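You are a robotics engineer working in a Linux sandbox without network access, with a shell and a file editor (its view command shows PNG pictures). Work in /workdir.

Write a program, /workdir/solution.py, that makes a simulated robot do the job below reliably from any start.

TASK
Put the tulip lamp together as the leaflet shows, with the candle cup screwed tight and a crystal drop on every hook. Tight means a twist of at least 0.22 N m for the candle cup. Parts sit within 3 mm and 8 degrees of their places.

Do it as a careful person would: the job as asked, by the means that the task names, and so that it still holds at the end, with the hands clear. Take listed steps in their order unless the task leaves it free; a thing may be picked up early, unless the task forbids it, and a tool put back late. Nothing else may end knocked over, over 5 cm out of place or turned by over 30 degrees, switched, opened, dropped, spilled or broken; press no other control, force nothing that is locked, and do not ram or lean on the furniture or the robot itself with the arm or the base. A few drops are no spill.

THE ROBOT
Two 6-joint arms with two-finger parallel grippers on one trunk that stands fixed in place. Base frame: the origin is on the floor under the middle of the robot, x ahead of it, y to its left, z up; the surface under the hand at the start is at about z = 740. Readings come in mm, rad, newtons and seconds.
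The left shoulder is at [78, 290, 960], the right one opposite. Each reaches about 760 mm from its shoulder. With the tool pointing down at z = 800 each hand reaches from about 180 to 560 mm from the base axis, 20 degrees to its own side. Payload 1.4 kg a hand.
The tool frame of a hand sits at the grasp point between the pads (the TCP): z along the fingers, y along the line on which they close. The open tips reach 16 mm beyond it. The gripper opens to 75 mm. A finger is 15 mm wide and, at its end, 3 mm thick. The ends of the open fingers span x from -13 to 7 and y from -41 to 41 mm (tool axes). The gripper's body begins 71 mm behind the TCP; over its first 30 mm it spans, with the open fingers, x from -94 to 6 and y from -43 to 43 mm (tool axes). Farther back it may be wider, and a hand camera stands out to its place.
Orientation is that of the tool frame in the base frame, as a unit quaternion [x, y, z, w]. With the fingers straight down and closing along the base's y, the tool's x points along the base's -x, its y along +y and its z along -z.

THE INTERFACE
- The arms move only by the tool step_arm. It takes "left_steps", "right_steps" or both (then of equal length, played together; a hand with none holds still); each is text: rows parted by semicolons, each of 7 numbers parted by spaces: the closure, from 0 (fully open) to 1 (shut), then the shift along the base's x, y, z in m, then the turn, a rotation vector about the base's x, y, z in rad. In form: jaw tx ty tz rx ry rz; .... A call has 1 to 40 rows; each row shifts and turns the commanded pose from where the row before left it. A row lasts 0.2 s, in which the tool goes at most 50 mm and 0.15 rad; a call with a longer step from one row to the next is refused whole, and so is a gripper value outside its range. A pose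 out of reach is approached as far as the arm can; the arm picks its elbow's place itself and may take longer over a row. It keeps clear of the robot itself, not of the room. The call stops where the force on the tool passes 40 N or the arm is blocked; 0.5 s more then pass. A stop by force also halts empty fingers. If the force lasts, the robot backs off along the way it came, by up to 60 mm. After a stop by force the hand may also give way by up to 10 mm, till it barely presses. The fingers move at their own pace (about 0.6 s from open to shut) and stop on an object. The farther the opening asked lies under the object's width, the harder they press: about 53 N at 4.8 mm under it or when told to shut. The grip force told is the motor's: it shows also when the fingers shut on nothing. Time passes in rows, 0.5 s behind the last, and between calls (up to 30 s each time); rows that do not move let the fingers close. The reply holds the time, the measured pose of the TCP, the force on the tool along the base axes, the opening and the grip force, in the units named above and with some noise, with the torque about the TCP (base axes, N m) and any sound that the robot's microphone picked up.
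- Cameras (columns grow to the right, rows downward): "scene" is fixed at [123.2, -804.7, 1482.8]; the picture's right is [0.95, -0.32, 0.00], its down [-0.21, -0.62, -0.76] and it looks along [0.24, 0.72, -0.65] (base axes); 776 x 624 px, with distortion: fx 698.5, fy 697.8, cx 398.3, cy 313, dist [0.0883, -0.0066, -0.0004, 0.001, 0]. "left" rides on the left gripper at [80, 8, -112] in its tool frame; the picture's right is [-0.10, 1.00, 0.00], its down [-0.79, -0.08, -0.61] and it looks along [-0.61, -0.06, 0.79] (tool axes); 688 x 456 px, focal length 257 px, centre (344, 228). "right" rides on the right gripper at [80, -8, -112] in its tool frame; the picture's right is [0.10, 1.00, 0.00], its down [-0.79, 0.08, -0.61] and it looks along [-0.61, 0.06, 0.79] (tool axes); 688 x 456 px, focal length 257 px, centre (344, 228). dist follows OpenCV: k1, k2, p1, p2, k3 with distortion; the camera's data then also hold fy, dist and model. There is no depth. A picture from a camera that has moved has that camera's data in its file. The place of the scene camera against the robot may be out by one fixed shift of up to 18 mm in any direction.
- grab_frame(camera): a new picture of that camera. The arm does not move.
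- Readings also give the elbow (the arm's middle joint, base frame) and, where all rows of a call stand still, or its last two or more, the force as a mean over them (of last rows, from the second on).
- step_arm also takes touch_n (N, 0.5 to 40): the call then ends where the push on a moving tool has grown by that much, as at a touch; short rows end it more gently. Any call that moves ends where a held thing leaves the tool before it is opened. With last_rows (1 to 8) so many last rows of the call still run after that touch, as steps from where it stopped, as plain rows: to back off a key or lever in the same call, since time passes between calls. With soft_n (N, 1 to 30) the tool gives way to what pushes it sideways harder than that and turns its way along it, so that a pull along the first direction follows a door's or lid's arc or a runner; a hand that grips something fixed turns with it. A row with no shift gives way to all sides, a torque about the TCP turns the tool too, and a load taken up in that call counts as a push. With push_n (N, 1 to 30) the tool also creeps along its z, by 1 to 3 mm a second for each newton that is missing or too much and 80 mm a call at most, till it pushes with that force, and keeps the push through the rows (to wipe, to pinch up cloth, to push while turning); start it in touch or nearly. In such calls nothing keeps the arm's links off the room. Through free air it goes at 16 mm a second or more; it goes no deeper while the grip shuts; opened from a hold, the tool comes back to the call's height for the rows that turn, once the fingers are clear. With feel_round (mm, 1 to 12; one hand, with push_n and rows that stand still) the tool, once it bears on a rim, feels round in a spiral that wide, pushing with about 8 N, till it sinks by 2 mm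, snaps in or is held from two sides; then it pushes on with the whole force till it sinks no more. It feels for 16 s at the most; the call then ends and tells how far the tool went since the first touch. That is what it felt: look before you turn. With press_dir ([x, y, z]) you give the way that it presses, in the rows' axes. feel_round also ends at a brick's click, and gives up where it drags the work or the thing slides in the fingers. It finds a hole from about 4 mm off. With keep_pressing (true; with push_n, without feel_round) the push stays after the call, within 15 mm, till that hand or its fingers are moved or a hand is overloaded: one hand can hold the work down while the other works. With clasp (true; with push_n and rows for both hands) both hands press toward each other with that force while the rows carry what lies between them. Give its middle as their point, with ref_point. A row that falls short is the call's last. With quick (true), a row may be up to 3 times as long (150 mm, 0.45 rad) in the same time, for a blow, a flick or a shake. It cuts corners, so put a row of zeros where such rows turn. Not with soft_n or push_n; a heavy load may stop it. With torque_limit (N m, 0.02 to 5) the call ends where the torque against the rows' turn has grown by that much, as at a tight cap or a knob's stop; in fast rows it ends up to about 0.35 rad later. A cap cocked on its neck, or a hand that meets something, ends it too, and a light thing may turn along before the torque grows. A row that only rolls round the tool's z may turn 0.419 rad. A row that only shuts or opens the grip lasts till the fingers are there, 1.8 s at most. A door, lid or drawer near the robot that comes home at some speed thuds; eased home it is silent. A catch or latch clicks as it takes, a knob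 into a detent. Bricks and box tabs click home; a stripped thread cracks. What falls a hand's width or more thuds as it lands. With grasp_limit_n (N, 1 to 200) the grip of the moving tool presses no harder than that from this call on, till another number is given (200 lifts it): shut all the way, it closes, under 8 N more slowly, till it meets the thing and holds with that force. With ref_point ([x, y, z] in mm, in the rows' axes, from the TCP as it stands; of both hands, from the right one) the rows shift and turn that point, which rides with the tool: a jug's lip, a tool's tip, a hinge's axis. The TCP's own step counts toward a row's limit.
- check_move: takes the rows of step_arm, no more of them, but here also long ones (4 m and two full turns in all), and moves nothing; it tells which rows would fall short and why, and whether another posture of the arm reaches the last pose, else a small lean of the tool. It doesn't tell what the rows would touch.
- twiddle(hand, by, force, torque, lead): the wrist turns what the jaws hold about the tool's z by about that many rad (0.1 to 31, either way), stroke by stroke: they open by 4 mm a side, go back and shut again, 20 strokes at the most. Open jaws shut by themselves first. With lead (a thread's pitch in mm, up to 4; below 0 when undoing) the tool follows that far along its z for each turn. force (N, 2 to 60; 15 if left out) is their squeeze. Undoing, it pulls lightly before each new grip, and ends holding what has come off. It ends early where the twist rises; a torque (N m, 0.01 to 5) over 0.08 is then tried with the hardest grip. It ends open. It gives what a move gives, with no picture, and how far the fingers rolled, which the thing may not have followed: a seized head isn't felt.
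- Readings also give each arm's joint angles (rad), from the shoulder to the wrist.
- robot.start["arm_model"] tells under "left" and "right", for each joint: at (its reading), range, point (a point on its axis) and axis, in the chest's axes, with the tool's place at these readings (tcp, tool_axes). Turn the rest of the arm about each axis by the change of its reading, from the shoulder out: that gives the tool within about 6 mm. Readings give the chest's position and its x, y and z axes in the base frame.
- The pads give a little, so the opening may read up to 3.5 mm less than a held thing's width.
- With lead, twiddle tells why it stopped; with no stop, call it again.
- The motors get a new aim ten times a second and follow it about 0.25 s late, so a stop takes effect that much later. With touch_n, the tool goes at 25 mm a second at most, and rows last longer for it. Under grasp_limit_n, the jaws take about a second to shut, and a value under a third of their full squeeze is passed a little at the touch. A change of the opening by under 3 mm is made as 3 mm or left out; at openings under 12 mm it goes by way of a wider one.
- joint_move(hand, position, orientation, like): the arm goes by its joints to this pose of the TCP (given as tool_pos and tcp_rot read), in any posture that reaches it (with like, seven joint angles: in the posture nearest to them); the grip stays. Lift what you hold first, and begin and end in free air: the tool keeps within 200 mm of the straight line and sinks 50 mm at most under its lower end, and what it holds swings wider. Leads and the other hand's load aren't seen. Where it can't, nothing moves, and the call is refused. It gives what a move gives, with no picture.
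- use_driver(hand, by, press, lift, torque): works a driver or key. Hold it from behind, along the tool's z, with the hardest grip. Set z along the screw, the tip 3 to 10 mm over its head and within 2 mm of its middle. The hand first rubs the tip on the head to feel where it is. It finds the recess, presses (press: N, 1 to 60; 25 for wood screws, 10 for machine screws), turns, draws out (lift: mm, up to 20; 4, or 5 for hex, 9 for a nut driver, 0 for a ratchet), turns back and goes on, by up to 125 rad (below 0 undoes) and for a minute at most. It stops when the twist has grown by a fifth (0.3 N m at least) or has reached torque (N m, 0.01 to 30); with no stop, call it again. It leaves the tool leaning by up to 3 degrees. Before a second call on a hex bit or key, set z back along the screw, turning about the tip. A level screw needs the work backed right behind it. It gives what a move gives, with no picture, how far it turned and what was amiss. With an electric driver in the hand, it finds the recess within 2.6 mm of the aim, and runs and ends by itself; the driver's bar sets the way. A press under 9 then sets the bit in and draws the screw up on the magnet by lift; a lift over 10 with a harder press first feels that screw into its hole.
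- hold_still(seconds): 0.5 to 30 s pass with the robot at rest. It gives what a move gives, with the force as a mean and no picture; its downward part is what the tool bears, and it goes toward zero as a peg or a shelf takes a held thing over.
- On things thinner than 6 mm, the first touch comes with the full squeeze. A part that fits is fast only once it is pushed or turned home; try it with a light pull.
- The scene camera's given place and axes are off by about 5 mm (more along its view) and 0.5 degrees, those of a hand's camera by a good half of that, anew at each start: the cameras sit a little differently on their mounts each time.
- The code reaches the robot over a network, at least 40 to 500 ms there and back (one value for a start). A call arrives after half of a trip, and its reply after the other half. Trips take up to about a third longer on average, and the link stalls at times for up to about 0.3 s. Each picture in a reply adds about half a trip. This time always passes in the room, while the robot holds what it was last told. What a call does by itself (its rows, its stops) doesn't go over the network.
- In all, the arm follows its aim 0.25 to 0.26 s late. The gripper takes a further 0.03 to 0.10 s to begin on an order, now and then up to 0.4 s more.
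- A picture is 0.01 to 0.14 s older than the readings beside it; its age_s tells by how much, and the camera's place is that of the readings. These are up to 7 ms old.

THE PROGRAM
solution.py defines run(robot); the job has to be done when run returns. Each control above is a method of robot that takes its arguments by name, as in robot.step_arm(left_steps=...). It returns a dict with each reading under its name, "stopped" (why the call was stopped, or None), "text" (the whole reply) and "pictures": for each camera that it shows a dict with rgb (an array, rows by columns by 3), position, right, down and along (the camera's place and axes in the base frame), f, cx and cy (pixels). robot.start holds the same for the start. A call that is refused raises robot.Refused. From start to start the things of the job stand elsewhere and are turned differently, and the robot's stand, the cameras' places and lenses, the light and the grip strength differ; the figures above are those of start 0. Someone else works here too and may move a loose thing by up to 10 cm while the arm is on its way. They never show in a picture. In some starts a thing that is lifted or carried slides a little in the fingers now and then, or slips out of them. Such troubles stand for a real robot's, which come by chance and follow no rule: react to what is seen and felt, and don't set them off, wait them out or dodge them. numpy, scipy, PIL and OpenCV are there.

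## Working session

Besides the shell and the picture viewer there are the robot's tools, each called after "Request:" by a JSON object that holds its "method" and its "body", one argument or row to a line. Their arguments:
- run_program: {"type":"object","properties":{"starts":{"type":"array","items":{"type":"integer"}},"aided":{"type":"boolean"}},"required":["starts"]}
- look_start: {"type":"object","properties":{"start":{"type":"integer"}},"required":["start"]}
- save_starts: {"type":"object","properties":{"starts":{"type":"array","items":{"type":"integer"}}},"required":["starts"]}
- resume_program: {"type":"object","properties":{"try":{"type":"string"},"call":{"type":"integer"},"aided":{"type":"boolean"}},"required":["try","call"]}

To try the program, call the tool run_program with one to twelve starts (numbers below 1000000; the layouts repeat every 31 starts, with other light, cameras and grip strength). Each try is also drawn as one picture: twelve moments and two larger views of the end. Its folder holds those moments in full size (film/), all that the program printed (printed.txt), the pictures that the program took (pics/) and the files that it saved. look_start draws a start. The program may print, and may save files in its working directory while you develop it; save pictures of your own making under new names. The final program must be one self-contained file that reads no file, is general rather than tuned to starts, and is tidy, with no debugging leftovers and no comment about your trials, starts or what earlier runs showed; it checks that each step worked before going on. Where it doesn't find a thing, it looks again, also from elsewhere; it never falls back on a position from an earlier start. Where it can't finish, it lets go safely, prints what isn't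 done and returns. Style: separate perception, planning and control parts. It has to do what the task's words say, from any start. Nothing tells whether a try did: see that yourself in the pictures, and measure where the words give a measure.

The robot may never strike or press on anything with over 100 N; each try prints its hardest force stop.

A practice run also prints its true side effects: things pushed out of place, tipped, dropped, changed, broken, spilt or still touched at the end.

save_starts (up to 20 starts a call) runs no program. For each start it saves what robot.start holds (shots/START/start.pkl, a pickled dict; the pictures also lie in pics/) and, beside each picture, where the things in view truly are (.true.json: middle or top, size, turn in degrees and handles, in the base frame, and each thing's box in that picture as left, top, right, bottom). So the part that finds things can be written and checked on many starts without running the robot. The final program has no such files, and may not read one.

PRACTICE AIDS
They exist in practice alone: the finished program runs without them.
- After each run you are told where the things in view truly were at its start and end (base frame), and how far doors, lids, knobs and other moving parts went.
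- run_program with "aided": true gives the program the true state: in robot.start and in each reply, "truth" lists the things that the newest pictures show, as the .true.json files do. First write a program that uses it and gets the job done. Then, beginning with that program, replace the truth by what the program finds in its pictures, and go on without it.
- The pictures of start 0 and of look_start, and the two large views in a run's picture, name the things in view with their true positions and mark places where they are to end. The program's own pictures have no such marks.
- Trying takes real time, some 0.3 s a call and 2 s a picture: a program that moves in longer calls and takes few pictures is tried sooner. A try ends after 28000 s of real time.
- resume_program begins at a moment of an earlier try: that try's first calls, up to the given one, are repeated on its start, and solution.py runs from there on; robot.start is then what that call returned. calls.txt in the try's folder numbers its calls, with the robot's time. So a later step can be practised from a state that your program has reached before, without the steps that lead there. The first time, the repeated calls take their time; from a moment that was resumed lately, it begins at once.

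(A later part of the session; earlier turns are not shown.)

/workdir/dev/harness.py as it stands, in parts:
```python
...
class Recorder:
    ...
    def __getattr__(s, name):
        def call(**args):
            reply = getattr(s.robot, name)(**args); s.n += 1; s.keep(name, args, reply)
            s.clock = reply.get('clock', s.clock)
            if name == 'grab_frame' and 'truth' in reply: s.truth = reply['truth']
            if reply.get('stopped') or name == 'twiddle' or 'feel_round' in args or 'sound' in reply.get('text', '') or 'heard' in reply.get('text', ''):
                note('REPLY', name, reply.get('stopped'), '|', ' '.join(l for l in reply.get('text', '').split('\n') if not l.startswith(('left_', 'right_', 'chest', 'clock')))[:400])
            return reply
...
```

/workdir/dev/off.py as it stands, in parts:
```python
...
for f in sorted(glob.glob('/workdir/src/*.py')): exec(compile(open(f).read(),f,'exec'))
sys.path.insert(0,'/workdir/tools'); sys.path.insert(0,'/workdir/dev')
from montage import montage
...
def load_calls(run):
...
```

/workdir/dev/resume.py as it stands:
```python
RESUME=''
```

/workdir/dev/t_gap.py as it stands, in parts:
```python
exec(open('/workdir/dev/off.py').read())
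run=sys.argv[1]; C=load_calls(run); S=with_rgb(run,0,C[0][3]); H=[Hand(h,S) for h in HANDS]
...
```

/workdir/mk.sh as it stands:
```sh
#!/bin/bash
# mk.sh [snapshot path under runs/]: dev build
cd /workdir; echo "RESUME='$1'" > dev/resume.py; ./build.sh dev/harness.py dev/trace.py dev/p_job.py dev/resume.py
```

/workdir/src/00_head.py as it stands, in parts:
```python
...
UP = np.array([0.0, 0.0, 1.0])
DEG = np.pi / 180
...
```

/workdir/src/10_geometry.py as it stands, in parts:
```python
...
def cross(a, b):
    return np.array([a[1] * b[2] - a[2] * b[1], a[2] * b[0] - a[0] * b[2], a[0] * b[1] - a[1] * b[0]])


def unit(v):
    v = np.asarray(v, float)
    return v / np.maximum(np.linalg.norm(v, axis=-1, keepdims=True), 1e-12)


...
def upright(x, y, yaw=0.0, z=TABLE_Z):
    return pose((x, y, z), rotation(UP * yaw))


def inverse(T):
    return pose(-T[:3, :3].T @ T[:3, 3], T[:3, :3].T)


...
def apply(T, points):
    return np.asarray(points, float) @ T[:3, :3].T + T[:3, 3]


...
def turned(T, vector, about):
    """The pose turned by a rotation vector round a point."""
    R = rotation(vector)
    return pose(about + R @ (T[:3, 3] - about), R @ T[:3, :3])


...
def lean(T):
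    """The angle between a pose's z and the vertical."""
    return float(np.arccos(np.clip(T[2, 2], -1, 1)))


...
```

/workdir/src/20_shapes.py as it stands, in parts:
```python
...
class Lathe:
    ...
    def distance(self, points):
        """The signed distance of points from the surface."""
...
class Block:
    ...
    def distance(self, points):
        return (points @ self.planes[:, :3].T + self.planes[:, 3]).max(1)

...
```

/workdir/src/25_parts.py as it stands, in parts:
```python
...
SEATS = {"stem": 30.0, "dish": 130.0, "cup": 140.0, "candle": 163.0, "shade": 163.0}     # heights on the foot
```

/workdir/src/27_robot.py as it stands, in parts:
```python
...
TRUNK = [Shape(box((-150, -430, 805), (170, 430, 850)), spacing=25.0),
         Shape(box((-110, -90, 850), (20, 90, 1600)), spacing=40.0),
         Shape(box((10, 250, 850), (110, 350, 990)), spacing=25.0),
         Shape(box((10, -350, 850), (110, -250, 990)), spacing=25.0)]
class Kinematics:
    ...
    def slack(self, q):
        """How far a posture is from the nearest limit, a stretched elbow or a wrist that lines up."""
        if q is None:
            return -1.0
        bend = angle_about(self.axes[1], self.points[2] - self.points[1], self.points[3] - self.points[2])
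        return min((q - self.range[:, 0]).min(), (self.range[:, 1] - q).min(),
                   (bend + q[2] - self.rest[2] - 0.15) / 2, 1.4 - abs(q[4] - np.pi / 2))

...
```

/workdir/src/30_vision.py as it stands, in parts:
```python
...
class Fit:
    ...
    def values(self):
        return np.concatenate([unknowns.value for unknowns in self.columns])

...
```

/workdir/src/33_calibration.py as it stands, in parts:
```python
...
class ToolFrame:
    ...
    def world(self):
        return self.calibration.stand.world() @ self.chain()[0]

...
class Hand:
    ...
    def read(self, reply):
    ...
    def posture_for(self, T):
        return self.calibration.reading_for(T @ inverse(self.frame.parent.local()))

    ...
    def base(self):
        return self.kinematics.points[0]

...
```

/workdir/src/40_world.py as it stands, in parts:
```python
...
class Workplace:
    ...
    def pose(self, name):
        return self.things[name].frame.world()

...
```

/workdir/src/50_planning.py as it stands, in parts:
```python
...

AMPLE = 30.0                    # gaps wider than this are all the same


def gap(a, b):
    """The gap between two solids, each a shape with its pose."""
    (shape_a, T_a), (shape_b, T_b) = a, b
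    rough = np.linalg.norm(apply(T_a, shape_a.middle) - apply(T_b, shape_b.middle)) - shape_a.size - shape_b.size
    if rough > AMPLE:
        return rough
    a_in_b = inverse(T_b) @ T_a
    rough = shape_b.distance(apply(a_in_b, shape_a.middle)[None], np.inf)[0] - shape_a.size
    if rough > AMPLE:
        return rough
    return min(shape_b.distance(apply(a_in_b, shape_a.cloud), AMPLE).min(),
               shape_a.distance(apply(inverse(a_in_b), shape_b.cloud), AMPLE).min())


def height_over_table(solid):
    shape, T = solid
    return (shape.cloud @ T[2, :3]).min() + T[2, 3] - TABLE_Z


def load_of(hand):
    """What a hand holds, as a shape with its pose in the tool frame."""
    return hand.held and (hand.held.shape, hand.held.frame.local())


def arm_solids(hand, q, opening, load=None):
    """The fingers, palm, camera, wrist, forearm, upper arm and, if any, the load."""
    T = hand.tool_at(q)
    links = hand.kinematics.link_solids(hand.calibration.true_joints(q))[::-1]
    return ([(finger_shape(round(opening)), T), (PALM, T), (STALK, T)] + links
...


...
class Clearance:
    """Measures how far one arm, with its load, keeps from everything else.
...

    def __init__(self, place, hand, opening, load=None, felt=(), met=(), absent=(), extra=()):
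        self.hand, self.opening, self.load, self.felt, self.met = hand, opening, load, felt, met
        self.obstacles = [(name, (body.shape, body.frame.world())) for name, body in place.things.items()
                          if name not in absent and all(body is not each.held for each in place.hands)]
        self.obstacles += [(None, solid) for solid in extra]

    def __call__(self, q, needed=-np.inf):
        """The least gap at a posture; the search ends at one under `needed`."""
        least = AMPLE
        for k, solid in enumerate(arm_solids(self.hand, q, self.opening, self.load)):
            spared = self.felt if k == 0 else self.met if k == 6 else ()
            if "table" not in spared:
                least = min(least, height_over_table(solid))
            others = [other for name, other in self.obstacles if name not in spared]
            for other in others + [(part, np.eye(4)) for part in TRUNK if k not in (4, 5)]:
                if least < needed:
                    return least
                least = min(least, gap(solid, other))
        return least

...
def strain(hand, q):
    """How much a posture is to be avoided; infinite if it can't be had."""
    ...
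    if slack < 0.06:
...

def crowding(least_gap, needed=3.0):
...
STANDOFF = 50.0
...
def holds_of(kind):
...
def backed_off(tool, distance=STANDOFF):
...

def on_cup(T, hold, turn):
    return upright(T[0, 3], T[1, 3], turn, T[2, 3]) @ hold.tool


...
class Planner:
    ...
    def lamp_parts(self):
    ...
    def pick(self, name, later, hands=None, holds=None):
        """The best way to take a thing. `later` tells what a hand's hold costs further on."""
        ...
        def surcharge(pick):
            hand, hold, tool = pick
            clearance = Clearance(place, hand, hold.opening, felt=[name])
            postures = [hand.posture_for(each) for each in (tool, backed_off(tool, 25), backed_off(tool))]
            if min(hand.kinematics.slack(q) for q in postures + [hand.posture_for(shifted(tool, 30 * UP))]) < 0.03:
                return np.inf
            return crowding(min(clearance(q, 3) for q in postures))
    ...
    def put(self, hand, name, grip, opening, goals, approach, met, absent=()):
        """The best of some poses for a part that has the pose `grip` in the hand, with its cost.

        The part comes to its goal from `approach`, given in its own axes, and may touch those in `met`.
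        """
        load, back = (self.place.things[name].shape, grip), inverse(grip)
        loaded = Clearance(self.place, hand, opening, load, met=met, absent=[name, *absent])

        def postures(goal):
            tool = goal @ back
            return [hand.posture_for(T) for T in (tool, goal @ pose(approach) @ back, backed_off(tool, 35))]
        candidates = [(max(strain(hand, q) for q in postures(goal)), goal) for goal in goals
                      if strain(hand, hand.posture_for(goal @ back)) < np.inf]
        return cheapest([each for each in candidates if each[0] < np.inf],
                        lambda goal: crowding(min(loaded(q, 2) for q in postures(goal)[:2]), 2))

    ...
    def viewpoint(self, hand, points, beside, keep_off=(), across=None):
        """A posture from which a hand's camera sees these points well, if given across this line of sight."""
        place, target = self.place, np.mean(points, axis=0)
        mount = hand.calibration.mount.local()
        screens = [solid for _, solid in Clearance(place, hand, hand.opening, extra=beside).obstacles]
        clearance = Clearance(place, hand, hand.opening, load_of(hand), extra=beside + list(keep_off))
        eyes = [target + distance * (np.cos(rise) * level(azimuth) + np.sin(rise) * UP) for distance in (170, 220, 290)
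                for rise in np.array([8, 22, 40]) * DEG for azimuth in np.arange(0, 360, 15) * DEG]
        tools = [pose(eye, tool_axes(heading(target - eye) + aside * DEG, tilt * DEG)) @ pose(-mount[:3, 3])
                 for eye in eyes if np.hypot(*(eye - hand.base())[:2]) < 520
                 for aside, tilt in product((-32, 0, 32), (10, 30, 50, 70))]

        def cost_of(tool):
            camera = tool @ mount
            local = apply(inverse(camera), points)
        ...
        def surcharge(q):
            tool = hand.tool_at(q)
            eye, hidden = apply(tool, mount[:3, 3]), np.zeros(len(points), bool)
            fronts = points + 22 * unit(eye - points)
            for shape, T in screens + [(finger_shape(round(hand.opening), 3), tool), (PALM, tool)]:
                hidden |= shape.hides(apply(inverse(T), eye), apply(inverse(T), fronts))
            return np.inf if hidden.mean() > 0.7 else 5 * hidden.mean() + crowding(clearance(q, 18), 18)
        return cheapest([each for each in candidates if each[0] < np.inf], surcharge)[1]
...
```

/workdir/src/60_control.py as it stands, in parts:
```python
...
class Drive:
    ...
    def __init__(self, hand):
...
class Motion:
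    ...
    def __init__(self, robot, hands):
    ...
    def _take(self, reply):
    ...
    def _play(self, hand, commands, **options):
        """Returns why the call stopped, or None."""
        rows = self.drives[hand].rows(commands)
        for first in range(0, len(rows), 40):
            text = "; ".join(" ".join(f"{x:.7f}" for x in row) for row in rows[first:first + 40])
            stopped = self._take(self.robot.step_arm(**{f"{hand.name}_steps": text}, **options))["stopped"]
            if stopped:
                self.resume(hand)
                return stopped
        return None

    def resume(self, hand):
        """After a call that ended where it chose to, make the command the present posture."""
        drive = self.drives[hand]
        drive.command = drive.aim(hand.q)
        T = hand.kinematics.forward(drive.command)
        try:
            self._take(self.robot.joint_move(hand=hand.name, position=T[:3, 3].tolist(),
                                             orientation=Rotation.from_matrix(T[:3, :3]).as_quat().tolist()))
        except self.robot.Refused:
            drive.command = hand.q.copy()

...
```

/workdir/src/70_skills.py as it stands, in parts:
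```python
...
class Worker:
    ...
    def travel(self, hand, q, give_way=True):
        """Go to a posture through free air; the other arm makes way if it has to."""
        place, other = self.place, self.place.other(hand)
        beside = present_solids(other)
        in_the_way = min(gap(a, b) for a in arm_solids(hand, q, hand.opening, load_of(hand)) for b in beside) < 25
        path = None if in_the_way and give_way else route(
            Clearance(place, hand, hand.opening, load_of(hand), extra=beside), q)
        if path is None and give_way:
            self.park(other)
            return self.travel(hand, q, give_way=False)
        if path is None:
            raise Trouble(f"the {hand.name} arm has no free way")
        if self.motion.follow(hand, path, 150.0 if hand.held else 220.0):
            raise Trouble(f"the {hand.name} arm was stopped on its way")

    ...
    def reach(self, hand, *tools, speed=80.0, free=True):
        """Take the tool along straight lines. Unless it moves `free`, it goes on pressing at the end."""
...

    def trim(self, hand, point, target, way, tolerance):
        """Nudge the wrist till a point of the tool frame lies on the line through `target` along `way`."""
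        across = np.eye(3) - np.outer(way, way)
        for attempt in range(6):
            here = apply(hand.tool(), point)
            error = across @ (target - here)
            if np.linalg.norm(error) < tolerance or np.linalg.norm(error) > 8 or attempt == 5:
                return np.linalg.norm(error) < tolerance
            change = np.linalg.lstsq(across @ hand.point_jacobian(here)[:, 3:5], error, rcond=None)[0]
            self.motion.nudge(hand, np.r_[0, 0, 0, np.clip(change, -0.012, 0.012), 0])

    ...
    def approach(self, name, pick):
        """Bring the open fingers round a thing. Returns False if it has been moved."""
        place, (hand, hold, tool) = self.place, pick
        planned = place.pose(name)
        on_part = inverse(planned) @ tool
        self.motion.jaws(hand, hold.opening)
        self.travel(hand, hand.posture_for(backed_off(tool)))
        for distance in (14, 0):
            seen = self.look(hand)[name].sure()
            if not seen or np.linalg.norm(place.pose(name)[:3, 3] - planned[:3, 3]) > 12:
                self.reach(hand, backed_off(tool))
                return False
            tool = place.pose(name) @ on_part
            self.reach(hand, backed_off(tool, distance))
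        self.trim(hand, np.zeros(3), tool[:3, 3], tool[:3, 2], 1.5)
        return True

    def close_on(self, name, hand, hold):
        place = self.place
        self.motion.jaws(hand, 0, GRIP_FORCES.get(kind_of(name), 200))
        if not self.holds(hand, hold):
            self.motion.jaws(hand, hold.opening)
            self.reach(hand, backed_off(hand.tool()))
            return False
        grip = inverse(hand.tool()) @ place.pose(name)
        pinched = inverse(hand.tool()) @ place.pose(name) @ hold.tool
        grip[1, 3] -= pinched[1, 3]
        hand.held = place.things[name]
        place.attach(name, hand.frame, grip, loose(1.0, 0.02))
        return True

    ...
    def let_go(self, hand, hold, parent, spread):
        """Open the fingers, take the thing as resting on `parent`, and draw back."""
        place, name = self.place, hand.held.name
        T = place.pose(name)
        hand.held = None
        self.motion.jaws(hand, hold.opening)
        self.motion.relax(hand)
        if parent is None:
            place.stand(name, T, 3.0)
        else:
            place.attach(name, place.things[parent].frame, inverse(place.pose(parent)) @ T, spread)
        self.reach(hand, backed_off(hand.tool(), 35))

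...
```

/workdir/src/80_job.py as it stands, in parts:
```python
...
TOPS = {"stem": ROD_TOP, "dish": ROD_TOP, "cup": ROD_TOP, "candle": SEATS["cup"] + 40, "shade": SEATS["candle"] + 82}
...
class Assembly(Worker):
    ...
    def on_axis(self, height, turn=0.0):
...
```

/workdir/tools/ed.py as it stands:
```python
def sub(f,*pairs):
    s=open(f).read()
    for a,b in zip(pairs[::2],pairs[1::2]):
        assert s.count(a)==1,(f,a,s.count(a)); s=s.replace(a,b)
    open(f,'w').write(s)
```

```bash
cd /workdir && cat >> dev/off.py <<'E'
def load_snap(path):
    import types
    m=types.ModuleType('<run_path>'); m.__dict__.update(globals()); sys.modules['<run_path>']=m
    return pickle.load(open(glob.glob('/workdir/runs/'+path+'*')[0],'rb'))
E
cat > dev/t1.py <<'E'
exec(open('/workdir/dev/off.py').read())
A=load_snap('021_start0/snap_s3'); P=A.planner; W=A.place; name='dish'
goals=[A.on_axis(SEATS[name],t*DEG) for t in range(0,360,10)]; rise=TOPS[name]+18-SEATS[name]
for h in W.hands:
  for hold in holds_of(name):
    c=P.put(h,name,inverse(hold.tool),hold.opening,goals,rise*UP,P.lamp_parts())[0]
    p=P.pick(name,lambda a,b:0,[h],[hold])
    print(h.name,round(180-lean(hold.tool)/DEG),c,p is not None)
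print(W.pose('dish'),W.pose('foot'))
E
python3 dev/t1.py; grep -v -e nudge -e jaws -e search runs/021_start0/log.txt | head -45 | tail -12 | cut -c1-200
```

```text
left 0 1.4667355383225373 False
left 10 1.127846279831152 False
left 20 1.0412033389369737 False
left 30 1.0115820124298287 False
left 40 0.9839047649940968 False
left 50 0.9671486570891077 False
right 0 inf True
right 10 inf False
right 20 inf False
right 30 1.0674325356373038 False
right 40 0.9531985189855542 False
right 50 0.9079507945458561 False
[[  0.09  -1.     0.   274.23]
 [  1.     0.09   0.    35.74]
 [  0.     0.     1.   740.  ]
 [  0.     0.     0.     1.  ]] [[ -0.85  -0.52   0.   443.35]
 [  0.52  -0.85   0.    59.31]
 [  0.     0.     1.   740.  ]
 [  0.     0.     0.     1.  ]]
  37    79s   16c   pick_up stem 
  37    79s   16c    approach stem Pick(right,tilt40 az86)
  38    82s   16c     park L
  39    86s   16c      follow L miss[ 0.2  0.1 -0.6] q[ 1 -2  4 -5  1  1] bias[-1  1  2  0  0  0] load[0 0 0 0] F[ 2 -1  1] 
  40    92s   17c     follow R miss[1.3 2.3 2.7] q[  1   3 -16  11   5   5] bias[-1  3 -7  5  2  1] load[0 0 0 0] F[ 0 -1  0] 
  41    92s   17c     look R st:73/162 cu:70/191
  42    95s   17c     follow R miss[-0.5  0.5 -0.8] q[ 0  4 -6  4 -6 -2] bias[-1  4 -9  7  0  0] load[0 0 0 0] F[-1 -2  0] 
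  43    95s   17c     look R st:74/185 ca:1/11
  44    98s   17c     follow R miss[-0.1 -0.2  2.2] q[ 0 -8  8 -4 -2 -5] bias[-1  2 -6  7  0  0] load[0 0 0 0] F[-1  0 -1] 
  44    98s   17c     trim R True 1.26
  46   102s   17c    follow R miss[2.2 5.1 6.4] q[  1  -3 -12  -6   0  -1] bias[ -1   0 -11   5   0   0] load[41 26  8  2] F[-1 -1 -2] 
  47   102s   17c    look R st:71/163 | stem[-180.6  154.8   25.5] lean0.2 TRUE c[-179.  156.] z25.0 t1 ft0
```

```bash
cd /workdir && cat > dev/t1.py <<'E'
exec(open('/workdir/dev/off.py').read())
A=load_snap('021_start0/snap_s3'); P=A.planner; W=A.place; name='dish'
names='fing palm stalk wrist fore upper'.split()
def why(h,q,op,felt=()):
    out=[]
    for k,s in enumerate(arm_solids(h,q,op)):
        out.append((height_over_table(s),names[k],'table'))
        out+=[(gap(s,(b.shape,b.frame.world())),names[k],n) for n,b in W.things.items() if k or n not in felt]
        if k<4: out+=[(gap(s,(p,np.eye(4))),names[k],'trunk%d'%i) for i,p in enumerate(TRUNK)]
    g=min(out); return round(g[0]),g[1],g[2]
h=W.hands[0]; print(h.kinematics.range)
for hold in holds_of(name)[:3]:
  for t in range(0,360,20):
    tool=W.pose(name)@upright(0,0,t*DEG,0)@hold.tool; q=h.posture_for(tool)
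    if strain(h,q)<np.inf: print(round(180-lean(hold.tool)/DEG),t,q,round(strain(h,q),1),why(h,q,hold.opening,[name]),why(h,h.posture_for(backed_off(tool)),hold.opening,[name]))
E
python3 dev/t1.py
```

```text
[[-2.58  3.02]
 [-1.54  2.06]
 [ 0.03  3.05]
 [-1.54  1.54]
 [ 0.03  3.11]
 [-2.06  2.06]]
0 100 [ 1.04  0.5   2.15  0.46  1.56 -1.99] 1.8 (3, 'fing', 'table') (12, 'fing', 'trunk0')
0 120 [ 1.05  0.54  2.08  0.49  1.56 -1.63] 0.4 (-5, 'fing', 'trunk0') (11, 'fing', 'trunk0')
0 140 [ 1.04  0.59  2.    0.53  1.56 -1.28] 0.3 (-3, 'fing', 'trunk0') (11, 'fing', 'trunk0')
0 160 [ 1.03  0.62  1.93  0.56  1.56 -0.95] 0.2 (3, 'fing', 'table') (15, 'fing', 'trunk0')
0 180 [ 1.    0.66  1.87  0.59  1.56 -0.63] 0.2 (3, 'fing', 'table') (32, 'fing', 'trunk0')
0 200 [ 0.96  0.68  1.83  0.6   1.56 -0.32] 0.1 (3, 'fing', 'table') (32, 'fing', 'trunk0')
0 220 [ 0.92  0.69  1.82  0.61  1.55 -0.01] 0.1 (3, 'fing', 'table') (38, 'fing', 'trunk0')
0 240 [0.88 0.68 1.83 0.61 1.55 0.3 ] 0.1 (3, 'fing', 'table') (31, 'fing', 'trunk1')
0 260 [0.84 0.66 1.86 0.59 1.55 0.61] 0.2 (3, 'fing', 'table') (23, 'fing', 'stem')
0 280 [0.81 0.63 1.92 0.56 1.55 0.93] 0.2 (3, 'fing', 'table') (28, 'fing', 'stem')
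0 300 [0.79 0.6  1.99 0.53 1.55 1.25] 0.3 (3, 'fing', 'table') (25, 'fing', 'stem')
0 320 [0.78 0.55 2.06 0.49 1.56 1.6 ] 0.4 (3, 'fing', 'table') (30, 'fing', 'foot')
0 340 [0.79 0.51 2.14 0.46 1.56 1.95] 1.2 (3, 'fing', 'table') (31, 'fing', 'trunk0')
10 120 [ 0.96  0.55  2.04  0.56  1.39 -1.72] 0.6 (2, 'fing', 'table') (26, 'fing', 'trunk0')
10 140 [ 0.96  0.55  2.04  0.5   1.39 -1.37] 0.3 (2, 'fing', 'table') (26, 'fing', 'trunk0')
10 160 [ 0.95  0.55  2.04  0.44  1.4  -1.02] 0.2 (2, 'fing', 'table') (26, 'fing', 'trunk0')
10 180 [ 0.94  0.55  2.04  0.39  1.44 -0.68] 0.2 (2, 'fing', 'table') (30, 'fing', 'trunk0')
10 200 [ 0.93  0.55  2.04  0.36  1.49 -0.35] 0.1 (2, 'fing', 'table') (33, 'fing', 'trunk0')
10 220 [ 0.92  0.55  2.04  0.35  1.55 -0.01] 0.1 (2, 'fing', 'table') (32, 'fing', 'trunk0')
10 240 [0.9  0.55 2.04 0.35 1.6  0.32] 0.1 (-5, 'stalk', 'trunk0') (33, 'stalk', 'trunk0')
10 260 [0.89 0.55 2.04 0.38 1.66 0.65] 0.2 (-10, 'stalk', 'trunk0') (34, 'stalk', 'trunk0')
10 280 [0.88 0.55 2.05 0.42 1.7  0.99] 0.2 (-10, 'stalk', 'trunk0') (32, 'fing', 'stem')
10 300 [0.88 0.55 2.05 0.47 1.72 1.34] 0.3 (-10, 'stalk', 'trunk0') (34, 'fing', 'stem')
10 320 [0.88 0.55 2.05 0.53 1.73 1.69] 0.5 (2, 'fing', 'table') (33, 'fing', 'trunk0')
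20 120 [ 0.86  0.58  1.98  0.65  1.22 -1.83] 0.8 (2, 'fing', 'table') (15, 'stalk', 'stem')
20 140 [ 0.86  0.54  2.06  0.49  1.21 -1.46] 0.4 (2, 'fing', 'table') (31, 'fing', 'trunk0')
20 160 [ 0.87  0.5   2.13  0.33  1.24 -1.09] 0.3 (2, 'fing', 'table') (32, 'fing', 'stem')
20 180 [ 0.88  0.47  2.19  0.2   1.31 -0.72] 0.2 (2, 'fing', 'table') (30, 'fing', 'trunk0')
20 200 [ 0.89  0.45  2.23  0.11  1.41 -0.36] 0.1 (2, 'fing', 'table') (30, 'fing', 'trunk0')
20 220 [ 0.91  0.45  2.25  0.07  1.54 -0.01] 0.1 (2, 'fing', 'table') (15, 'stalk', 'trunk0')
20 240 [0.93 0.45 2.24 0.09 1.66 0.33] 0.1 (-18, 'stalk', 'trunk0') (15, 'stalk', 'trunk0')
20 260 [0.95 0.46 2.21 0.16 1.77 0.69] 0.2 (-19, 'stalk', 'trunk0') (15, 'stalk', 'trunk0')
20 280 [0.96 0.49 2.16 0.28 1.85 1.05] 0.2 (-19, 'stalk', 'trunk0') (15, 'stalk', 'trunk0')
20 300 [0.97 0.52 2.09 0.44 1.9  1.42] 0.4 (-19, 'stalk', 'trunk0') (15, 'stalk', 'trunk0')
20 320 [0.97 0.57 2.01 0.6  1.9  1.79] 0.7 (-9, 'stalk', 'trunk0') (15, 'stalk', 'trunk0')
```

```bash
cd /workdir && cat > /tmp/e.py <<'E'
import sys; sys.path.insert(0,'/workdir/tools')
from ed import sub
sub('src/50_planning.py',
'''AMPLE = 30.0                    # gaps wider than this are all the same


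def gap(a, b):
    """The gap between two solids, each a shape with its pose."""
    (shape_a, T_a), (shape_b, T_b) = a, b
    rough = np.linalg.norm(apply(T_a, shape_a.middle) - apply(T_b, shape_b.middle)) - shape_a.size - shape_b.size
    if rough > AMPLE:
        return rough
    a_in_b = inverse(T_b) @ T_a
    rough = shape_b.distance(apply(a_in_b, shape_a.middle)[None], np.inf)[0] - shape_a.size
    if rough > AMPLE:
        return rough
    return min(shape_b.distance(apply(a_in_b, shape_a.cloud), AMPLE).min(),
               shape_a.distance(apply(inverse(a_in_b), shape_b.cloud), AMPLE).min())
''','''AMPLE = 30.0                    # gaps wider than this are all the same
ARM_GUARD, TRUNK_GUARD = 36.0, 8.0      # what the robot itself keeps between its parts


def gap(a, b, guard=0.0):
    """The gap between two solids, each a shape with its pose, less a guard."""
    (shape_a, T_a), (shape_b, T_b), ample = a, b, AMPLE + guard
    least = np.linalg.norm(apply(T_a, shape_a.middle) - apply(T_b, shape_b.middle)) - shape_a.size - shape_b.size
    if least < ample:
        a_in_b = inverse(T_b) @ T_a
        least = shape_b.distance(apply(a_in_b, shape_a.middle)[None], np.inf)[0] - shape_a.size
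        if least < ample:
            least = min(shape_b.distance(apply(a_in_b, shape_a.cloud), ample).min(),
                        shape_a.distance(apply(inverse(a_in_b), shape_b.cloud), ample).min())
    return least - guard
''',
'''    def __init__(self, place, hand, opening, load=None, felt=(), met=(), absent=(), extra=()):
        self.hand, self.opening, self.load, self.felt, self.met = hand, opening, load, felt, met
        self.obstacles = [(name, (body.shape, body.frame.world())) for name, body in place.things.items()
                          if name not in absent and all(body is not each.held for each in place.hands)]
        self.obstacles += [(None, solid) for solid in extra]
''','''    def __init__(self, place, hand, opening, load=None, felt=(), met=(), absent=(), other_arm=()):
        self.hand, self.opening, self.load, self.felt, self.met = hand, opening, load, felt, met
        self.things = {name: (body.shape, body.frame.world()) for name, body in place.things.items()
                       if name not in absent and all(body is not each.held for each in place.hands)}
        self.other_arm = list(other_arm)
''',
'''            others = [other for name, other in self.obstacles if name not in spared]
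            for other in others + [(part, np.eye(4)) for part in TRUNK if k not in (4, 5)]:
                if least < needed:
                    return least
                least = min(least, gap(solid, other))
''','''            others = ([(other, ARM_GUARD) for other in self.other_arm]
                      + [(other, 0.0) for name, other in self.things.items() if name not in spared]
                      + [((part, np.eye(4)), TRUNK_GUARD) for part in TRUNK if k not in (4, 5)])
            for other, guard in others:
                if least < needed:
                    return least
                least = min(least, gap(solid, other, guard))
''',
'''clearance = Clearance(place, hand, hold.opening, felt=[name])
''','''clearance = Clearance(place, hand, hold.opening, felt=[name, "table"])
''',
'''        screens = [solid for _, solid in Clearance(place, hand, hand.opening, extra=beside).obstacles]
        clearance = Clearance(place, hand, hand.opening, load_of(hand), extra=beside + list(keep_off))
''','''        clearance = Clearance(place, hand, hand.opening, load_of(hand), other_arm=beside + list(keep_off))
        screens = list(clearance.things.values()) + beside
''','''crowding(clearance(q, 18), 18)''','''crowding(clearance(q, 14), 14)''')
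sub('src/70_skills.py',
'''min(gap(a, b) for a in arm_solids(hand, q, hand.opening, load_of(hand)) for b in beside) < 25''',
'''min(gap(a, b, ARM_GUARD) for a in arm_solids(hand, q, hand.opening, load_of(hand)) for b in beside) < 12''',
'extra=beside','other_arm=beside')
sub('src/60_control.py',
'''            stopped = self._take(self.robot.step_arm(**{f"{hand.name}_steps": text}, **options))["stopped"]
''','''            reply = self._take(self.robot.step_arm(**{f"{hand.name}_steps": text}, **options))
            stopped = reply["stopped"] or ("out of reach" if "out of reach" in reply["text"] else None)
''',
'''            self._take(self.robot.joint_move(hand=hand.name, position=T[:3, 3].tolist(),
                                             orientation=Rotation.from_matrix(T[:3, :3]).as_quat().tolist()))
''','''            self._take(self.robot.joint_move(
                hand=hand.name, position=T[:3, 3].tolist(), orientation=Rotation.from_matrix(T[:3, :3]).as_quat().tolist(),
                like=list(self.reply[f"{hand.name}_joint angles"])))
''')
sub('dev/harness.py',"if reply.get('stopped') or name == 'twiddle'","if reply.get('stopped') or 'out of reach' in reply.get('text','') or name == 'twiddle'")
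E
python3 /tmp/e.py && ./mk.sh && python3 - <<'E'
exec(open('/workdir/dev/off.py').read())
C=load_calls('runs/021_start27'); r=C[77][3]; print({k:v for k,v in r.items() if k not in('text','truth','pictures')})
E
```

```text
2307 solution.py
{'stopped': None, 'clock': 149.7, 'left_tool_pos': [457.3, 55.8, 935.1], 'left_tcp_rot': [-0.605, 0.796, -0.014, -0.001], 'left_wrist_force': [-0.4, 0.6, -1.7], 'left_moment': [0.0, -0.02, -0.01], 'left_opening': 30.4, 'left_gripper_force': 54.8, 'left_joint angles': [0.454, 0.747, 0.0, 0.983, 1.389, 1.557, 1.752], 'left_elbow': [238.9, 213.0, 1154.0], 'right_tool_pos': [288.3, 52.0, 979.8], 'right_tcp_rot': [-0.26, 0.927, 0.069, 0.263], 'right_wrist_force': [-1.0, -3.1, -1.2], 'right_moment': [-0.03, 0.03, 0.05], 'right_opening': 0.0, 'right_gripper_force': 38.9, 'right_joint angles': [1.056, 0.269, 0.0, 1.56, 0.827, 1.836, 0.443], 'right_elbow': [104.1, -222.1, 1214.9], 'right hand out of reach, approached as far as the arm can': 'row 16 (row 16: the arm would meet the other arm; short by 28.0 mm and 0.035 rad)', "right joints allow a turn about the tool's z of": [1.571, 0.0], 'chest position': [-0.0, 0.2, 960.0], 'chest axes': [[1.0, 0.0, 0.0], [0.0, 1.0, 0.0], [0.0, 0.0, 1.0]]}
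```

Request:
{"method": "run_program", "body": {
  "starts": [27,0],
  "aided": true
}}

```text
start 27: the program ran to its end; ended at 375 s after 177 calls; force stops 0; side effects: none; picture: runs/022_start27/film.png
truly, at the start (base frame, mm): lamp foot middle [483.0, 5.0, 816.0], turned 88.0 degrees; lamp stem middle [467.0, 171.0, 790.0], turned -31.0 degrees; drip dish middle [301.0, 69.0, 747.0], turned 39.0 degrees; crystal drop middle [480.0, -137.0, 782.0], turned -30.0 degrees; crystal drop middle [444.0, -197.0, 782.0], turned -30.0 degrees; crystal drop middle [409.0, -257.0, 782.0], turned -30.0 degrees; crystal drop middle [540.0, -172.0, 782.0], turned -30.0 degrees; crystal drop middle [505.0, -232.0, 782.0], turned -30.0 degrees; crystal drop middle [469.0, -293.0, 782.0], turned -30.0 degrees; stub candle middle [269.0, 395.0, 780.0], turned -68.0 degrees; tulip shade middle [645.0, 373.0, 801.0], turned 77.0 degrees; candle cup middle [353.0, 223.0, 760.0], turned 93.0 degrees; prism rack middle [475.0, -215.0, 754.0], turned -120.0 degrees; candle block middle [410.0, 440.0, 752.0], turned -90.0 degrees
truly, at the end (base frame, mm): lamp foot middle [429.0, 89.0, 816.0], turned -85.0 degrees; lamp stem middle [429.0, 89.0, 820.0], turned 153.0 degrees; drip dish middle [429.0, 89.0, 877.0], turned -112.0 degrees; crystal drop middle [480.0, -137.0, 782.0], turned -30.0 degrees; crystal drop middle [444.0, -197.0, 782.0], turned -30.0 degrees; crystal drop middle [409.0, -257.0, 782.0], turned -30.0 degrees; crystal drop middle [540.0, -172.0, 782.0], turned -30.0 degrees; crystal drop middle [505.0, -232.0, 782.0], turned -30.0 degrees; crystal drop middle [469.0, -293.0, 782.0], turned -30.0 degrees; stub candle middle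 [269.0, 395.0, 780.0], turned -68.0 degrees; tulip shade middle [645.0, 373.0, 801.0], turned 77.0 degrees; candle cup middle [429.0, 89.0, 900.0], turned -70.0 degrees; prism rack middle [475.0, -215.0, 754.0], turned -120.0 degrees; candle block middle [410.0, 440.0, 752.0], turned -90.0 degrees

start 0: the program ran to its end; ended at 269 s after 144 calls; force stops 0; side effects: none; picture: runs/022_start0/film.png
truly, at the start (base frame, mm): lamp foot middle [500.0, 42.0, 816.0], turned -99.0 degrees; lamp stem middle [265.0, 216.0, 790.0], turned 54.0 degrees; drip dish middle [273.0, 32.0, 747.0], turned 25.0 degrees; crystal drop middle [390.0, -151.0, 782.0], turned -19.0 degrees; crystal drop middle [368.0, -218.0, 782.0], turned -19.0 degrees; crystal drop middle [345.0, -284.0, 782.0], turned -19.0 degrees; crystal drop middle [457.0, -174.0, 782.0], turned -19.0 degrees; crystal drop middle [434.0, -240.0, 782.0], turned -19.0 degrees; crystal drop middle [412.0, -306.0, 782.0], turned -19.0 degrees; stub candle middle [252.0, 338.0, 780.0], turned 146.0 degrees; tulip shade middle [543.0, 195.0, 801.0], turned -86.0 degrees; candle cup middle [420.0, 181.0, 760.0], turned -102.0 degrees; prism rack middle [401.0, -229.0, 754.0], turned -109.0 degrees; candle block middle [360.0, 340.0, 752.0], turned -90.0 degrees; leaflet middle [639.0, -342.0, 873.0], turned -91.0 degrees
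truly, at the end (base frame, mm): lamp foot middle [441.0, 54.0, 816.0], turned -95.0 degrees; lamp stem middle [441.0, 54.0, 820.0], turned -6.0 degrees; drip dish middle [441.0, 55.0, 877.0], turned 34.0 degrees; crystal drop middle [390.0, -151.0, 782.0], turned -19.0 degrees; crystal drop middle [368.0, -218.0, 782.0], turned -19.0 degrees; crystal drop middle [345.0, -284.0, 782.0], turned -19.0 degrees; crystal drop middle [457.0, -174.0, 782.0], turned -19.0 degrees; crystal drop middle [434.0, -240.0, 782.0], turned -19.0 degrees; crystal drop middle [412.0, -306.0, 782.0], turned -19.0 degrees; stub candle middle [252.0, 338.0, 780.0], turned 146.0 degrees; tulip shade middle [543.0, 195.0, 801.0], turned -86.0 degrees; candle cup middle [441.0, 54.0, 904.0], turned -83.0 degrees; prism rack middle [401.0, -229.0, 754.0], turned -109.0 degrees; candle block middle [360.0, 340.0, 752.0], turned -90.0 degrees; leaflet middle [639.0, -342.0, 873.0], turned -91.0 degrees
```

```bash
cd /workdir && cat > tools/lg <<'E'
#!/bin/bash
# lg run tail [extra grep -v patterns]
r=$1; n=$2; shift 2; a=(); for p in "$@"; do a+=(-e "$p"); done
grep -v -e nudge -e jaws -e search -e '^    [ ~^]*[~^]' -e 'in g$' -e 'try: r=f' "${a[@]}" /workdir/runs/$r*/log.txt | tail -$n | cut -c1-${W:-190}
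E
chmod +x tools/lg; tools/lg 022_start27 62 follow; echo; tools/lg 022_start0 32
```

```text
  82   148s   27c    look L fo:67/255 di:57/262 | dish[-128.4  -22.6   28.8] lean0.9 TRUE c[-128.  -23.] z29.0 t0 ft0
  83   154s   28c   watch L [..4] [..2]
  84   158s   28c  enter dish L -1.91 8.00
  86   158s   29c   look LR fo:58/472 di:54/431 st:61/161 | dish[  2.6  -0.9 171.3] lean1.3 TRUE c[ 2. -1.] z171.0 t0 ft0
  89   161s   29c   look LR fo:58/471 di:50/432 st:56/152 | dish[  2.8  -0.5 160.5] lean0.5 TRUE c[3. 0.] z159.0 t1 ft0
  90   164s   29c   trim L True 0.43
  92   164s   30c   look LR fo:56/465 di:52/432 st:60/151 | dish[  0.6  -0.7 160.1] lean0.5 TRUE c[ 1. -1.] z160.0 t1 ft0
  92   164s   30c   trim L True 0.49
  95   167s   30c   look LR fo:57/451 di:49/432 | dish[ -1.    0.3 144.7] lean2.5 TRUE c[0. 0.] z141.0 t3 ft0
  96   171s   30c  let_go L Hold foot [..6]
 101   175s   31c  look LR fo:60/432 sh:48/151 di:56/473 | stem[ 0.5  0.2 28.2] lean0.3 TRUE c[1. 0.] z30.0 t0 ft0
 101   175s   31c fit cup 143.50
 101   175s   31c  bring cup
 101   175s   31c   pick_up cup 
 101   175s   31c    approach cup Pick(left,tilt0 az42)
 104   182s   32c     look L fo:72/296 cu:62/233 | stem[ 0.5  0.2 28.3] lean0.3 TRUE c[1. 0.] z30.0 t0 ft0
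 106   185s   32c     look L fo:69/284 di:6/12 cu:61/279 ca:30/61 | stem[ 0.5  0.3 28.2] lean0.3 TRUE c[1. 0.] z30.0 t0 ft0
 107   187s   32c     trim L True 1.02
 110   191s   32c    look L fo:75/307 cu:69/266 | cup[-80.1 134.2  29.3] lean0.8 TRUE c[-79. 134.] z29.0 t0 ft0
 110   191s   32c   park R
 112   200s   32c   watch L [..4] [..2]
 113   209s   35c  enter cup L 0.85 8.00
 115   209s   35c   look LR fo:56/284 di:54/388 cu:65/318 | cup[  1.8   1.  168.7] lean0.8 TRUE c[1. 0.] z169.0 t1 ft0
 118   212s   35c   look LR fo:56/291 di:54/375 cu:62/321 | cup[  1.   -0.6 159.3] lean0.3 TRUE c[ 0. -1.] z160.0 t1 ft0
 118   212s   35c   trim L True 0.09
 121   215s   36c   look LR fo:57/298 di:50/346 cu:66/344 | cup[  0.4  -0.1 142.7] lean0.9 TRUE c[ 1. -1.] z144.0 t1 ft1
 122   217s   36c  let_go L Hold foot [..6]
 127   222s   36c  look LR fo:61/271 di:56/357 cu:57/393 | cup[  0.2   0.1 142.5] lean0.1 TRUE c[0. 0.] z144.0 t0 ft0
 127   222s   36c screw_cup
 127   222s   36c  turning ('left', 'tilt 0 start 440 stroke 210')
 127   222s   36c  get_round_cup L Hold 7.68
 127   222s   36c   approach cup Pick(left,tilt0 az80)
 130   225s   36c    look L di:75/175 cu:43/234 | cup[  0.3   0.2 142.5] lean0.1 TRUE c[0. 0.] z144.0 t0 ft0
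 132   228s   37c    look L fo:50/151 di:69/162 cu:53/278 | cup[  0.3   0.2 142.6] lean0.1 TRUE c[0. 0.] z144.0 t0 ft0
 134   232s   37c    trim L True 0.84
 136   242s   37c  twist 0.09
 136   242s   37c  release_cup L Hold 0.00
 142   265s   37c  twist 0.07
 142   265s   37c  release_cup L Hold 0.00
 148   287s   38c  twist 0.1
 148   287s   38c  release_cup L Hold 0.00
 154   309s   38c  twist 0.08
 154   309s   38c  release_cup L Hold 0.00
 160   331s   39c  twist 0.07
 160   331s   39c  release_cup L Hold 0.00
 166   354s   39c  twist 0.2
 166   354s   39c  release_cup L Hold 0.00
 169   362s   40c  tighten L Hold 6.76 4.01 0.08
 172   367s   40c   twist 0.38
 173   369s   40c   twist 0.46
 174   372s   40c   twist 0.6
 175   373s   40c   release_cup L Hold 0.00
 177   375s   40c  !! screw_cup the left arm can't reach there
 177   375s   40c Traceback (most recent call last):
  File "solution.py", line 2297, in steps
    getattr(A,f)(*a)
  File "solution.py", line 2110, in screw_cup
    self.reach(hand, backed_off(hand.tool(), 40))
  File "solution.py", line 1842, in reach
    raise Trouble(f"the {hand.name} arm can't reach there")
<run_path>.Trouble: the left arm can't reach there


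 131   247s   35c   look LR sh:41/328 di:41/499 le:31/147 cu:61/308 | cup[  0.3  -1.3 159.4] lean0.2 TRUE c[-1. -1.] z160.0 t1 ft0
 133   251s   35c   trim L True 0.30
 134   253s   35c   follow L miss[-1.7  0.8 -2.4] q[ 0  3 -1 10 -2  0] bias[ -2  -5   4 -11   3   1] load[21 18  7 -1] F[ 0  0 -1] 
 136   253s   35c   look LR sh:37/346 di:40/496 le:31/143 cu:58/322 | cup[  0.8  -0.3 147. ] lean0.9 TRUE c[0. 0.] z148.0 t1 ft0
 137   256s   35c  follow L miss[-1.5  0.  -2.8] q[3 4 2 3 2 3] bias[ -2  -5   4 -11   3   1] load[21 19  7 -1] F[ 2 -3  0] 
 137   256s   35c  let_go L Hold foot [..6]
 140   261s   35c   follow L miss[-2.3 -0.2 -3.9] q[ 1  3  7  0 -6  1] bias[ -1  -4   7 -11   1   1] load[0 0 0 0] F[1 0 0] 
 142   261s   36c  look LR sh:41/317 di:36/418 le:32/140 cu:58/417 | cup[  1.5  -0.8 142.3] lean0.6 TRUE c[0. 0.] z144.0 t0 ft0
 142   261s   36c screw_cup
 142   261s   36c  turning ('left', 'tilt 15 start 430 stroke 210')
 142   261s   36c  get_round_cup L Hold 7.50
 142   261s   36c   approach cup Pick(left,tilt15 az70)
 143   264s   36c    park R
 144   268s   36c     follow R miss[-0.8 -0.1  0.2] q[-6 -2  1  2 -5  0] bias[ 3 -5  1  5  3  4] load[0 0 0 0] F[-1  0  0] 
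 144   268s   43c    !! approach the left arm has no free way
 144   268s   43c   !! get_round_cup the left arm has no free way
 144   268s   43c  !! screw_cup the left arm has no free way
 144   268s   43c Traceback (most recent call last):
  File "solution.py", line 2297, in steps
    getattr(A,f)(*a)
  File "solution.py", line 2098, in screw_cup
    self.get_round_cup(hand, hold, start)
  File "solution.py", line 2074, in get_round_cup
    if not self.approach("cup", Pick(hand, hold, tool)):
  File "solution.py", line 1922, in approach
    self.travel(hand, hand.posture_for(backed_off(tool)))
  File "solution.py", line 1827, in travel
    return self.travel(hand, q, give_way=False)
  File "solution.py", line 1829, in travel
    raise Trouble(f"the {hand.name} arm has no free way")
<run_path>.Trouble: the left arm has no free way
```

```bash
cd /workdir && cat > /tmp/e.py <<'E'
import sys; sys.path.insert(0,'/workdir/tools')
from ed import sub
sub('src/50_planning.py',
'''def on_cup(T, hold, turn):''','''def drawn_back(hand, tool, distance=STANDOFF):
    """The tool backed off, and tilted outward if the arm is too short for that."""
    tool = backed_off(tool, distance)
    axis = unit(np.cross(tool[:3, 3] - hand.base(), UP))
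    for tilt in np.linspace(0, distance / 150, 6):
        tilted = turned(tool, tilt * axis, tool[:3, 3])
        if hand.kinematics.slack(hand.posture_for(tilted)) > 0.05:
            return tilted
    return tool


def on_cup(T, hold, turn):''',
'''for each in (tool, backed_off(tool, 25), backed_off(tool))]''','''for each in (tool, drawn_back(hand, tool, 25), drawn_back(hand, tool))]''',
'''goal @ pose(approach) @ back, backed_off(tool, 35))]''','''goal @ pose(approach) @ back)]''',
'''for q in postures(goal)[:2])''','''for q in postures(goal))''')
sub('src/70_skills.py',
'''    def trim(self''','''    def withdraw(self, hand, distance=STANDOFF):
        self.reach(hand, drawn_back(hand, hand.tool(), distance))

    def trim(self''',
'hand.posture_for(backed_off(tool))','hand.posture_for(drawn_back(hand, tool))',
'''                self.reach(hand, backed_off(tool))
''','''                self.reach(hand, drawn_back(hand, tool))
''',
'self.reach(hand, backed_off(tool, distance))','self.reach(hand, drawn_back(hand, tool, distance))',
'''            self.reach(hand, backed_off(hand.tool()))
''','''            self.withdraw(hand)
''',
'self.reach(hand, backed_off(hand.tool(), 35))','self.withdraw(hand, 35)')
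s=open('src/80_job.py').read().replace('self.reach(hand, backed_off(hand.tool(), 40))','self.withdraw(hand, 40)'); open('src/80_job.py','w').write(s)
E
python3 /tmp/e.py && ./mk.sh 022_start27/snap_s5_127.pkl; ls runs/022_start*/snap*
```

```text
2321 solution.py
runs/022_start0/snap_s2_37.pkl
runs/022_start0/snap_s3_70.pkl
runs/022_start0/snap_s4_99.pkl
runs/022_start0/snap_s5_142.pkl
runs/022_start27/snap_s2_38.pkl
runs/022_start27/snap_s3_72.pkl
runs/022_start27/snap_s4_101.pkl
runs/022_start27/snap_s5_127.pkl
```

Request:
{"method": "resume_program", "body": {
  "try": "022_start27",
  "call": 127,
  "aided": true
}}

```text
start 27: the program ran to its end; ended at 409 s after 70 calls; force stops 0; side effects: none; picture: runs/023_start27/film.png
truly, at the start (base frame, mm): lamp foot middle [483.0, 5.0, 816.0], turned 88.0 degrees; lamp stem middle [467.0, 171.0, 790.0], turned -31.0 degrees; drip dish middle [301.0, 69.0, 747.0], turned 39.0 degrees; crystal drop middle [480.0, -137.0, 782.0], turned -30.0 degrees; crystal drop middle [444.0, -197.0, 782.0], turned -30.0 degrees; crystal drop middle [409.0, -257.0, 782.0], turned -30.0 degrees; crystal drop middle [540.0, -172.0, 782.0], turned -30.0 degrees; crystal drop middle [505.0, -232.0, 782.0], turned -30.0 degrees; crystal drop middle [469.0, -293.0, 782.0], turned -30.0 degrees; stub candle middle [269.0, 395.0, 780.0], turned -68.0 degrees; tulip shade middle [645.0, 373.0, 801.0], turned 77.0 degrees; candle cup middle [353.0, 223.0, 760.0], turned 93.0 degrees; prism rack middle [475.0, -215.0, 754.0], turned -120.0 degrees; candle block middle [410.0, 440.0, 752.0], turned -90.0 degrees
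truly, at the end (base frame, mm): lamp foot middle [431.0, 88.0, 816.0], turned -84.0 degrees; lamp stem middle [431.0, 88.0, 820.0], turned 155.0 degrees; drip dish middle [431.0, 88.0, 877.0], turned -111.0 degrees; crystal drop middle [480.0, -137.0, 782.0], turned -30.0 degrees; crystal drop middle [444.0, -197.0, 782.0], turned -30.0 degrees; crystal drop middle [409.0, -257.0, 782.0], turned -30.0 degrees; crystal drop middle [540.0, -172.0, 782.0], turned -30.0 degrees; crystal drop middle [505.0, -232.0, 782.0], turned -30.0 degrees; crystal drop middle [469.0, -293.0, 782.0], turned -30.0 degrees; stub candle middle [269.0, 395.0, 780.0], turned -68.0 degrees; tulip shade middle [645.0, 373.0, 801.0], turned 77.0 degrees; candle cup middle [431.0, 88.0, 900.0], turned -70.0 degrees; prism rack middle [475.0, -215.0, 754.0], turned -120.0 degrees; leaflet middle [773.0, -201.0, 873.0], turned -92.0 degrees; candle block middle [410.0, 440.0, 752.0], turned -90.0 degrees
```

```bash
cd /workdir && tools/lg 023_start27 40 
```

```text
 172   368s    4c   follow L miss[0.2 0.  1.7] q[  4  -6   2  -9  -1 -60] bias[ 4 -3  5 -2  0  8] load[-733 -390   63  -51] F[-2 -1 16] 
 172   368s    4c   twist 0.48
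 173   371s    4c   follow L miss[-1.7 -0.1  1.7] q[  8 -22  29 -24   1 -66] bias[ 4 -3  5 -2  0  8] load[-736 -382   71  -44] F[ 1  1 16] 
 173   371s    4c   twist 0.64
 174   372s    4c   release_cup L Hold 0.00
 177   377s    4c  follow L miss[-1.5  0.8 -0.8] q[  3 -14  26 -14   9   1] bias[ 4 -8 11 -7  0  8] load[0 0 0 0] F[ 3 -2  0] 
 177   377s    4c hang drop 6
 177   377s    5c  present_hook L drop 6 Hold
 177   377s    5c  pick_up drop 6 
 177   377s    6c   approach drop 6 Pick(right,tilt57 az-26)
 179   384s    6c    follow R miss[-0.9  0.1  0.2] q[ 3 -3  1  4  3  3] bias[1 1 1 1 1 1] load[0 0 0 0] F[0 0 0] 
 180   384s    6c    look R le:22/75 dr1:8/43 dr2:22/43 dr3:23/44 dr4:29/52 dr5:30/61 dr6:29/72 | cup[  0.2  -0.3 139.8] lean0.0 TRUE c[0. 0.] z140.0 t0 ft0
 181   386s    6c    follow R miss[1.9 0.9 1.4] q[-1 -2 -3 -4 -2  0] bias[1 1 1 0 1 1] load[0 0 0 0] F[0 0 0] 
 181   386s    7c   approach drop 6 Pick(right,tilt57 az-26)
 183   390s    7c    follow R miss[-1.9 -0.9 -1.1] q[ 0 -2  7 -1 -1  2] bias[1 1 1 0 1 1] load[0 0 0 0] F[ 0  0 -1] 
 184   390s    7c    look R le:21/75 dr1:10/43 dr2:25/43 dr3:26/40 dr4:27/54 dr5:31/61 dr6:31/72 | cup[  0.2  -0.3 139.8] lean0.0 TRUE c[0. 0.] z140.0 t0 ft0
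 185   392s    7c    follow R miss[1.5 0.6 1.2] q[-1 -2 -2 -3  0  0] bias[1 1 1 0 1 1] load[0 0 0 0] F[ 0  0 -1] 
 185   392s    8c   approach drop 6 Pick(right,tilt57 az-26)
 187   396s    8c    follow R miss[ 0.3 -0.1 -0.3] q[-1  1 -1  0 -2  0] bias[1 1 1 0 1 1] load[0 0 0 0] F[1 0 0] 
 188   396s    9c    look R le:22/71 dr1:8/43 dr2:23/43 dr3:25/43 dr4:30/54 dr5:30/61 | cup[  0.2  -0.3 139.8] lean0.0 TRUE c[0. 0.] z140.0 t0 ft0
 189   398s    9c    follow R miss[ 0.   0.5 -0.5] q[ 1  3 -1 -1 -1  0] bias[1 1 1 0 1 1] load[0 0 0 0] F[ 0  0 -1] 
 189   398s   10c   approach drop 6 Pick(right,tilt57 az-26)
 191   401s   10c    follow R miss[-1.1 -0.3 -0.9] q[ 1  1  1  4  1 -1] bias[1 1 1 0 1 1] load[0 0 0 0] F[-1  0  0] 
 192   401s   10c    look R le:24/71 dr1:9/43 dr2:25/43 dr3:21/42 dr4:29/54 dr6:30/72 | cup[  0.2  -0.3 139.8] lean0.0 TRUE c[0. 0.] z140.0 t0 ft0
 193   403s   10c    follow R miss[-0.3 -1.  -0.3] q[-2  1  2 -3  1 -1] bias[1 1 1 0 1 1] load[0 0 0 0] F[0 0 0] 
 193   403s   11c   approach drop 6 Pick(right,tilt57 az-26)
 195   407s   11c    follow R miss[-0.4 -0.9 -0.5] q[-1  1  1  1  1 -1] bias[1 1 1 0 1 1] load[0 0 0 0] F[0 0 0] 
 196   407s   11c    look R le:24/71 dr1:10/43 dr2:26/42 dr3:26/43 dr4:26/54 dr5:32/61 dr6:32/72 | cup[  0.2  -0.3 139.8] lean0.0 TRUE c[0. 0.] z140.0 t0 ft0
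 197   409s   11c    follow R miss[ 0.5 -0.5  0.2] q[-3  0  2 -5 -1  2] bias[1 1 1 0 1 1] load[0 0 0 0] F[0 0 0] 
 197   409s   11c   !! pick_up the drop 6 couldn't be taken
 197   409s   11c  !! hang the drop 6 couldn't be taken
 197   409s   11c Traceback (most recent call last):
  File "solution.py", line 2311, in steps
    getattr(A,f)(*a)
  File "solution.py", line 2182, in hang
    hand, hold = self.pick_up(name, lambda hand, hold: put(hand, inverse(hold.tool), hold)[0])
  File "solution.py", line 1928, in pick_up
    raise Trouble(f"the {name} couldn't be taken")
<run_path>.Trouble: the drop 6 couldn't be taken
```

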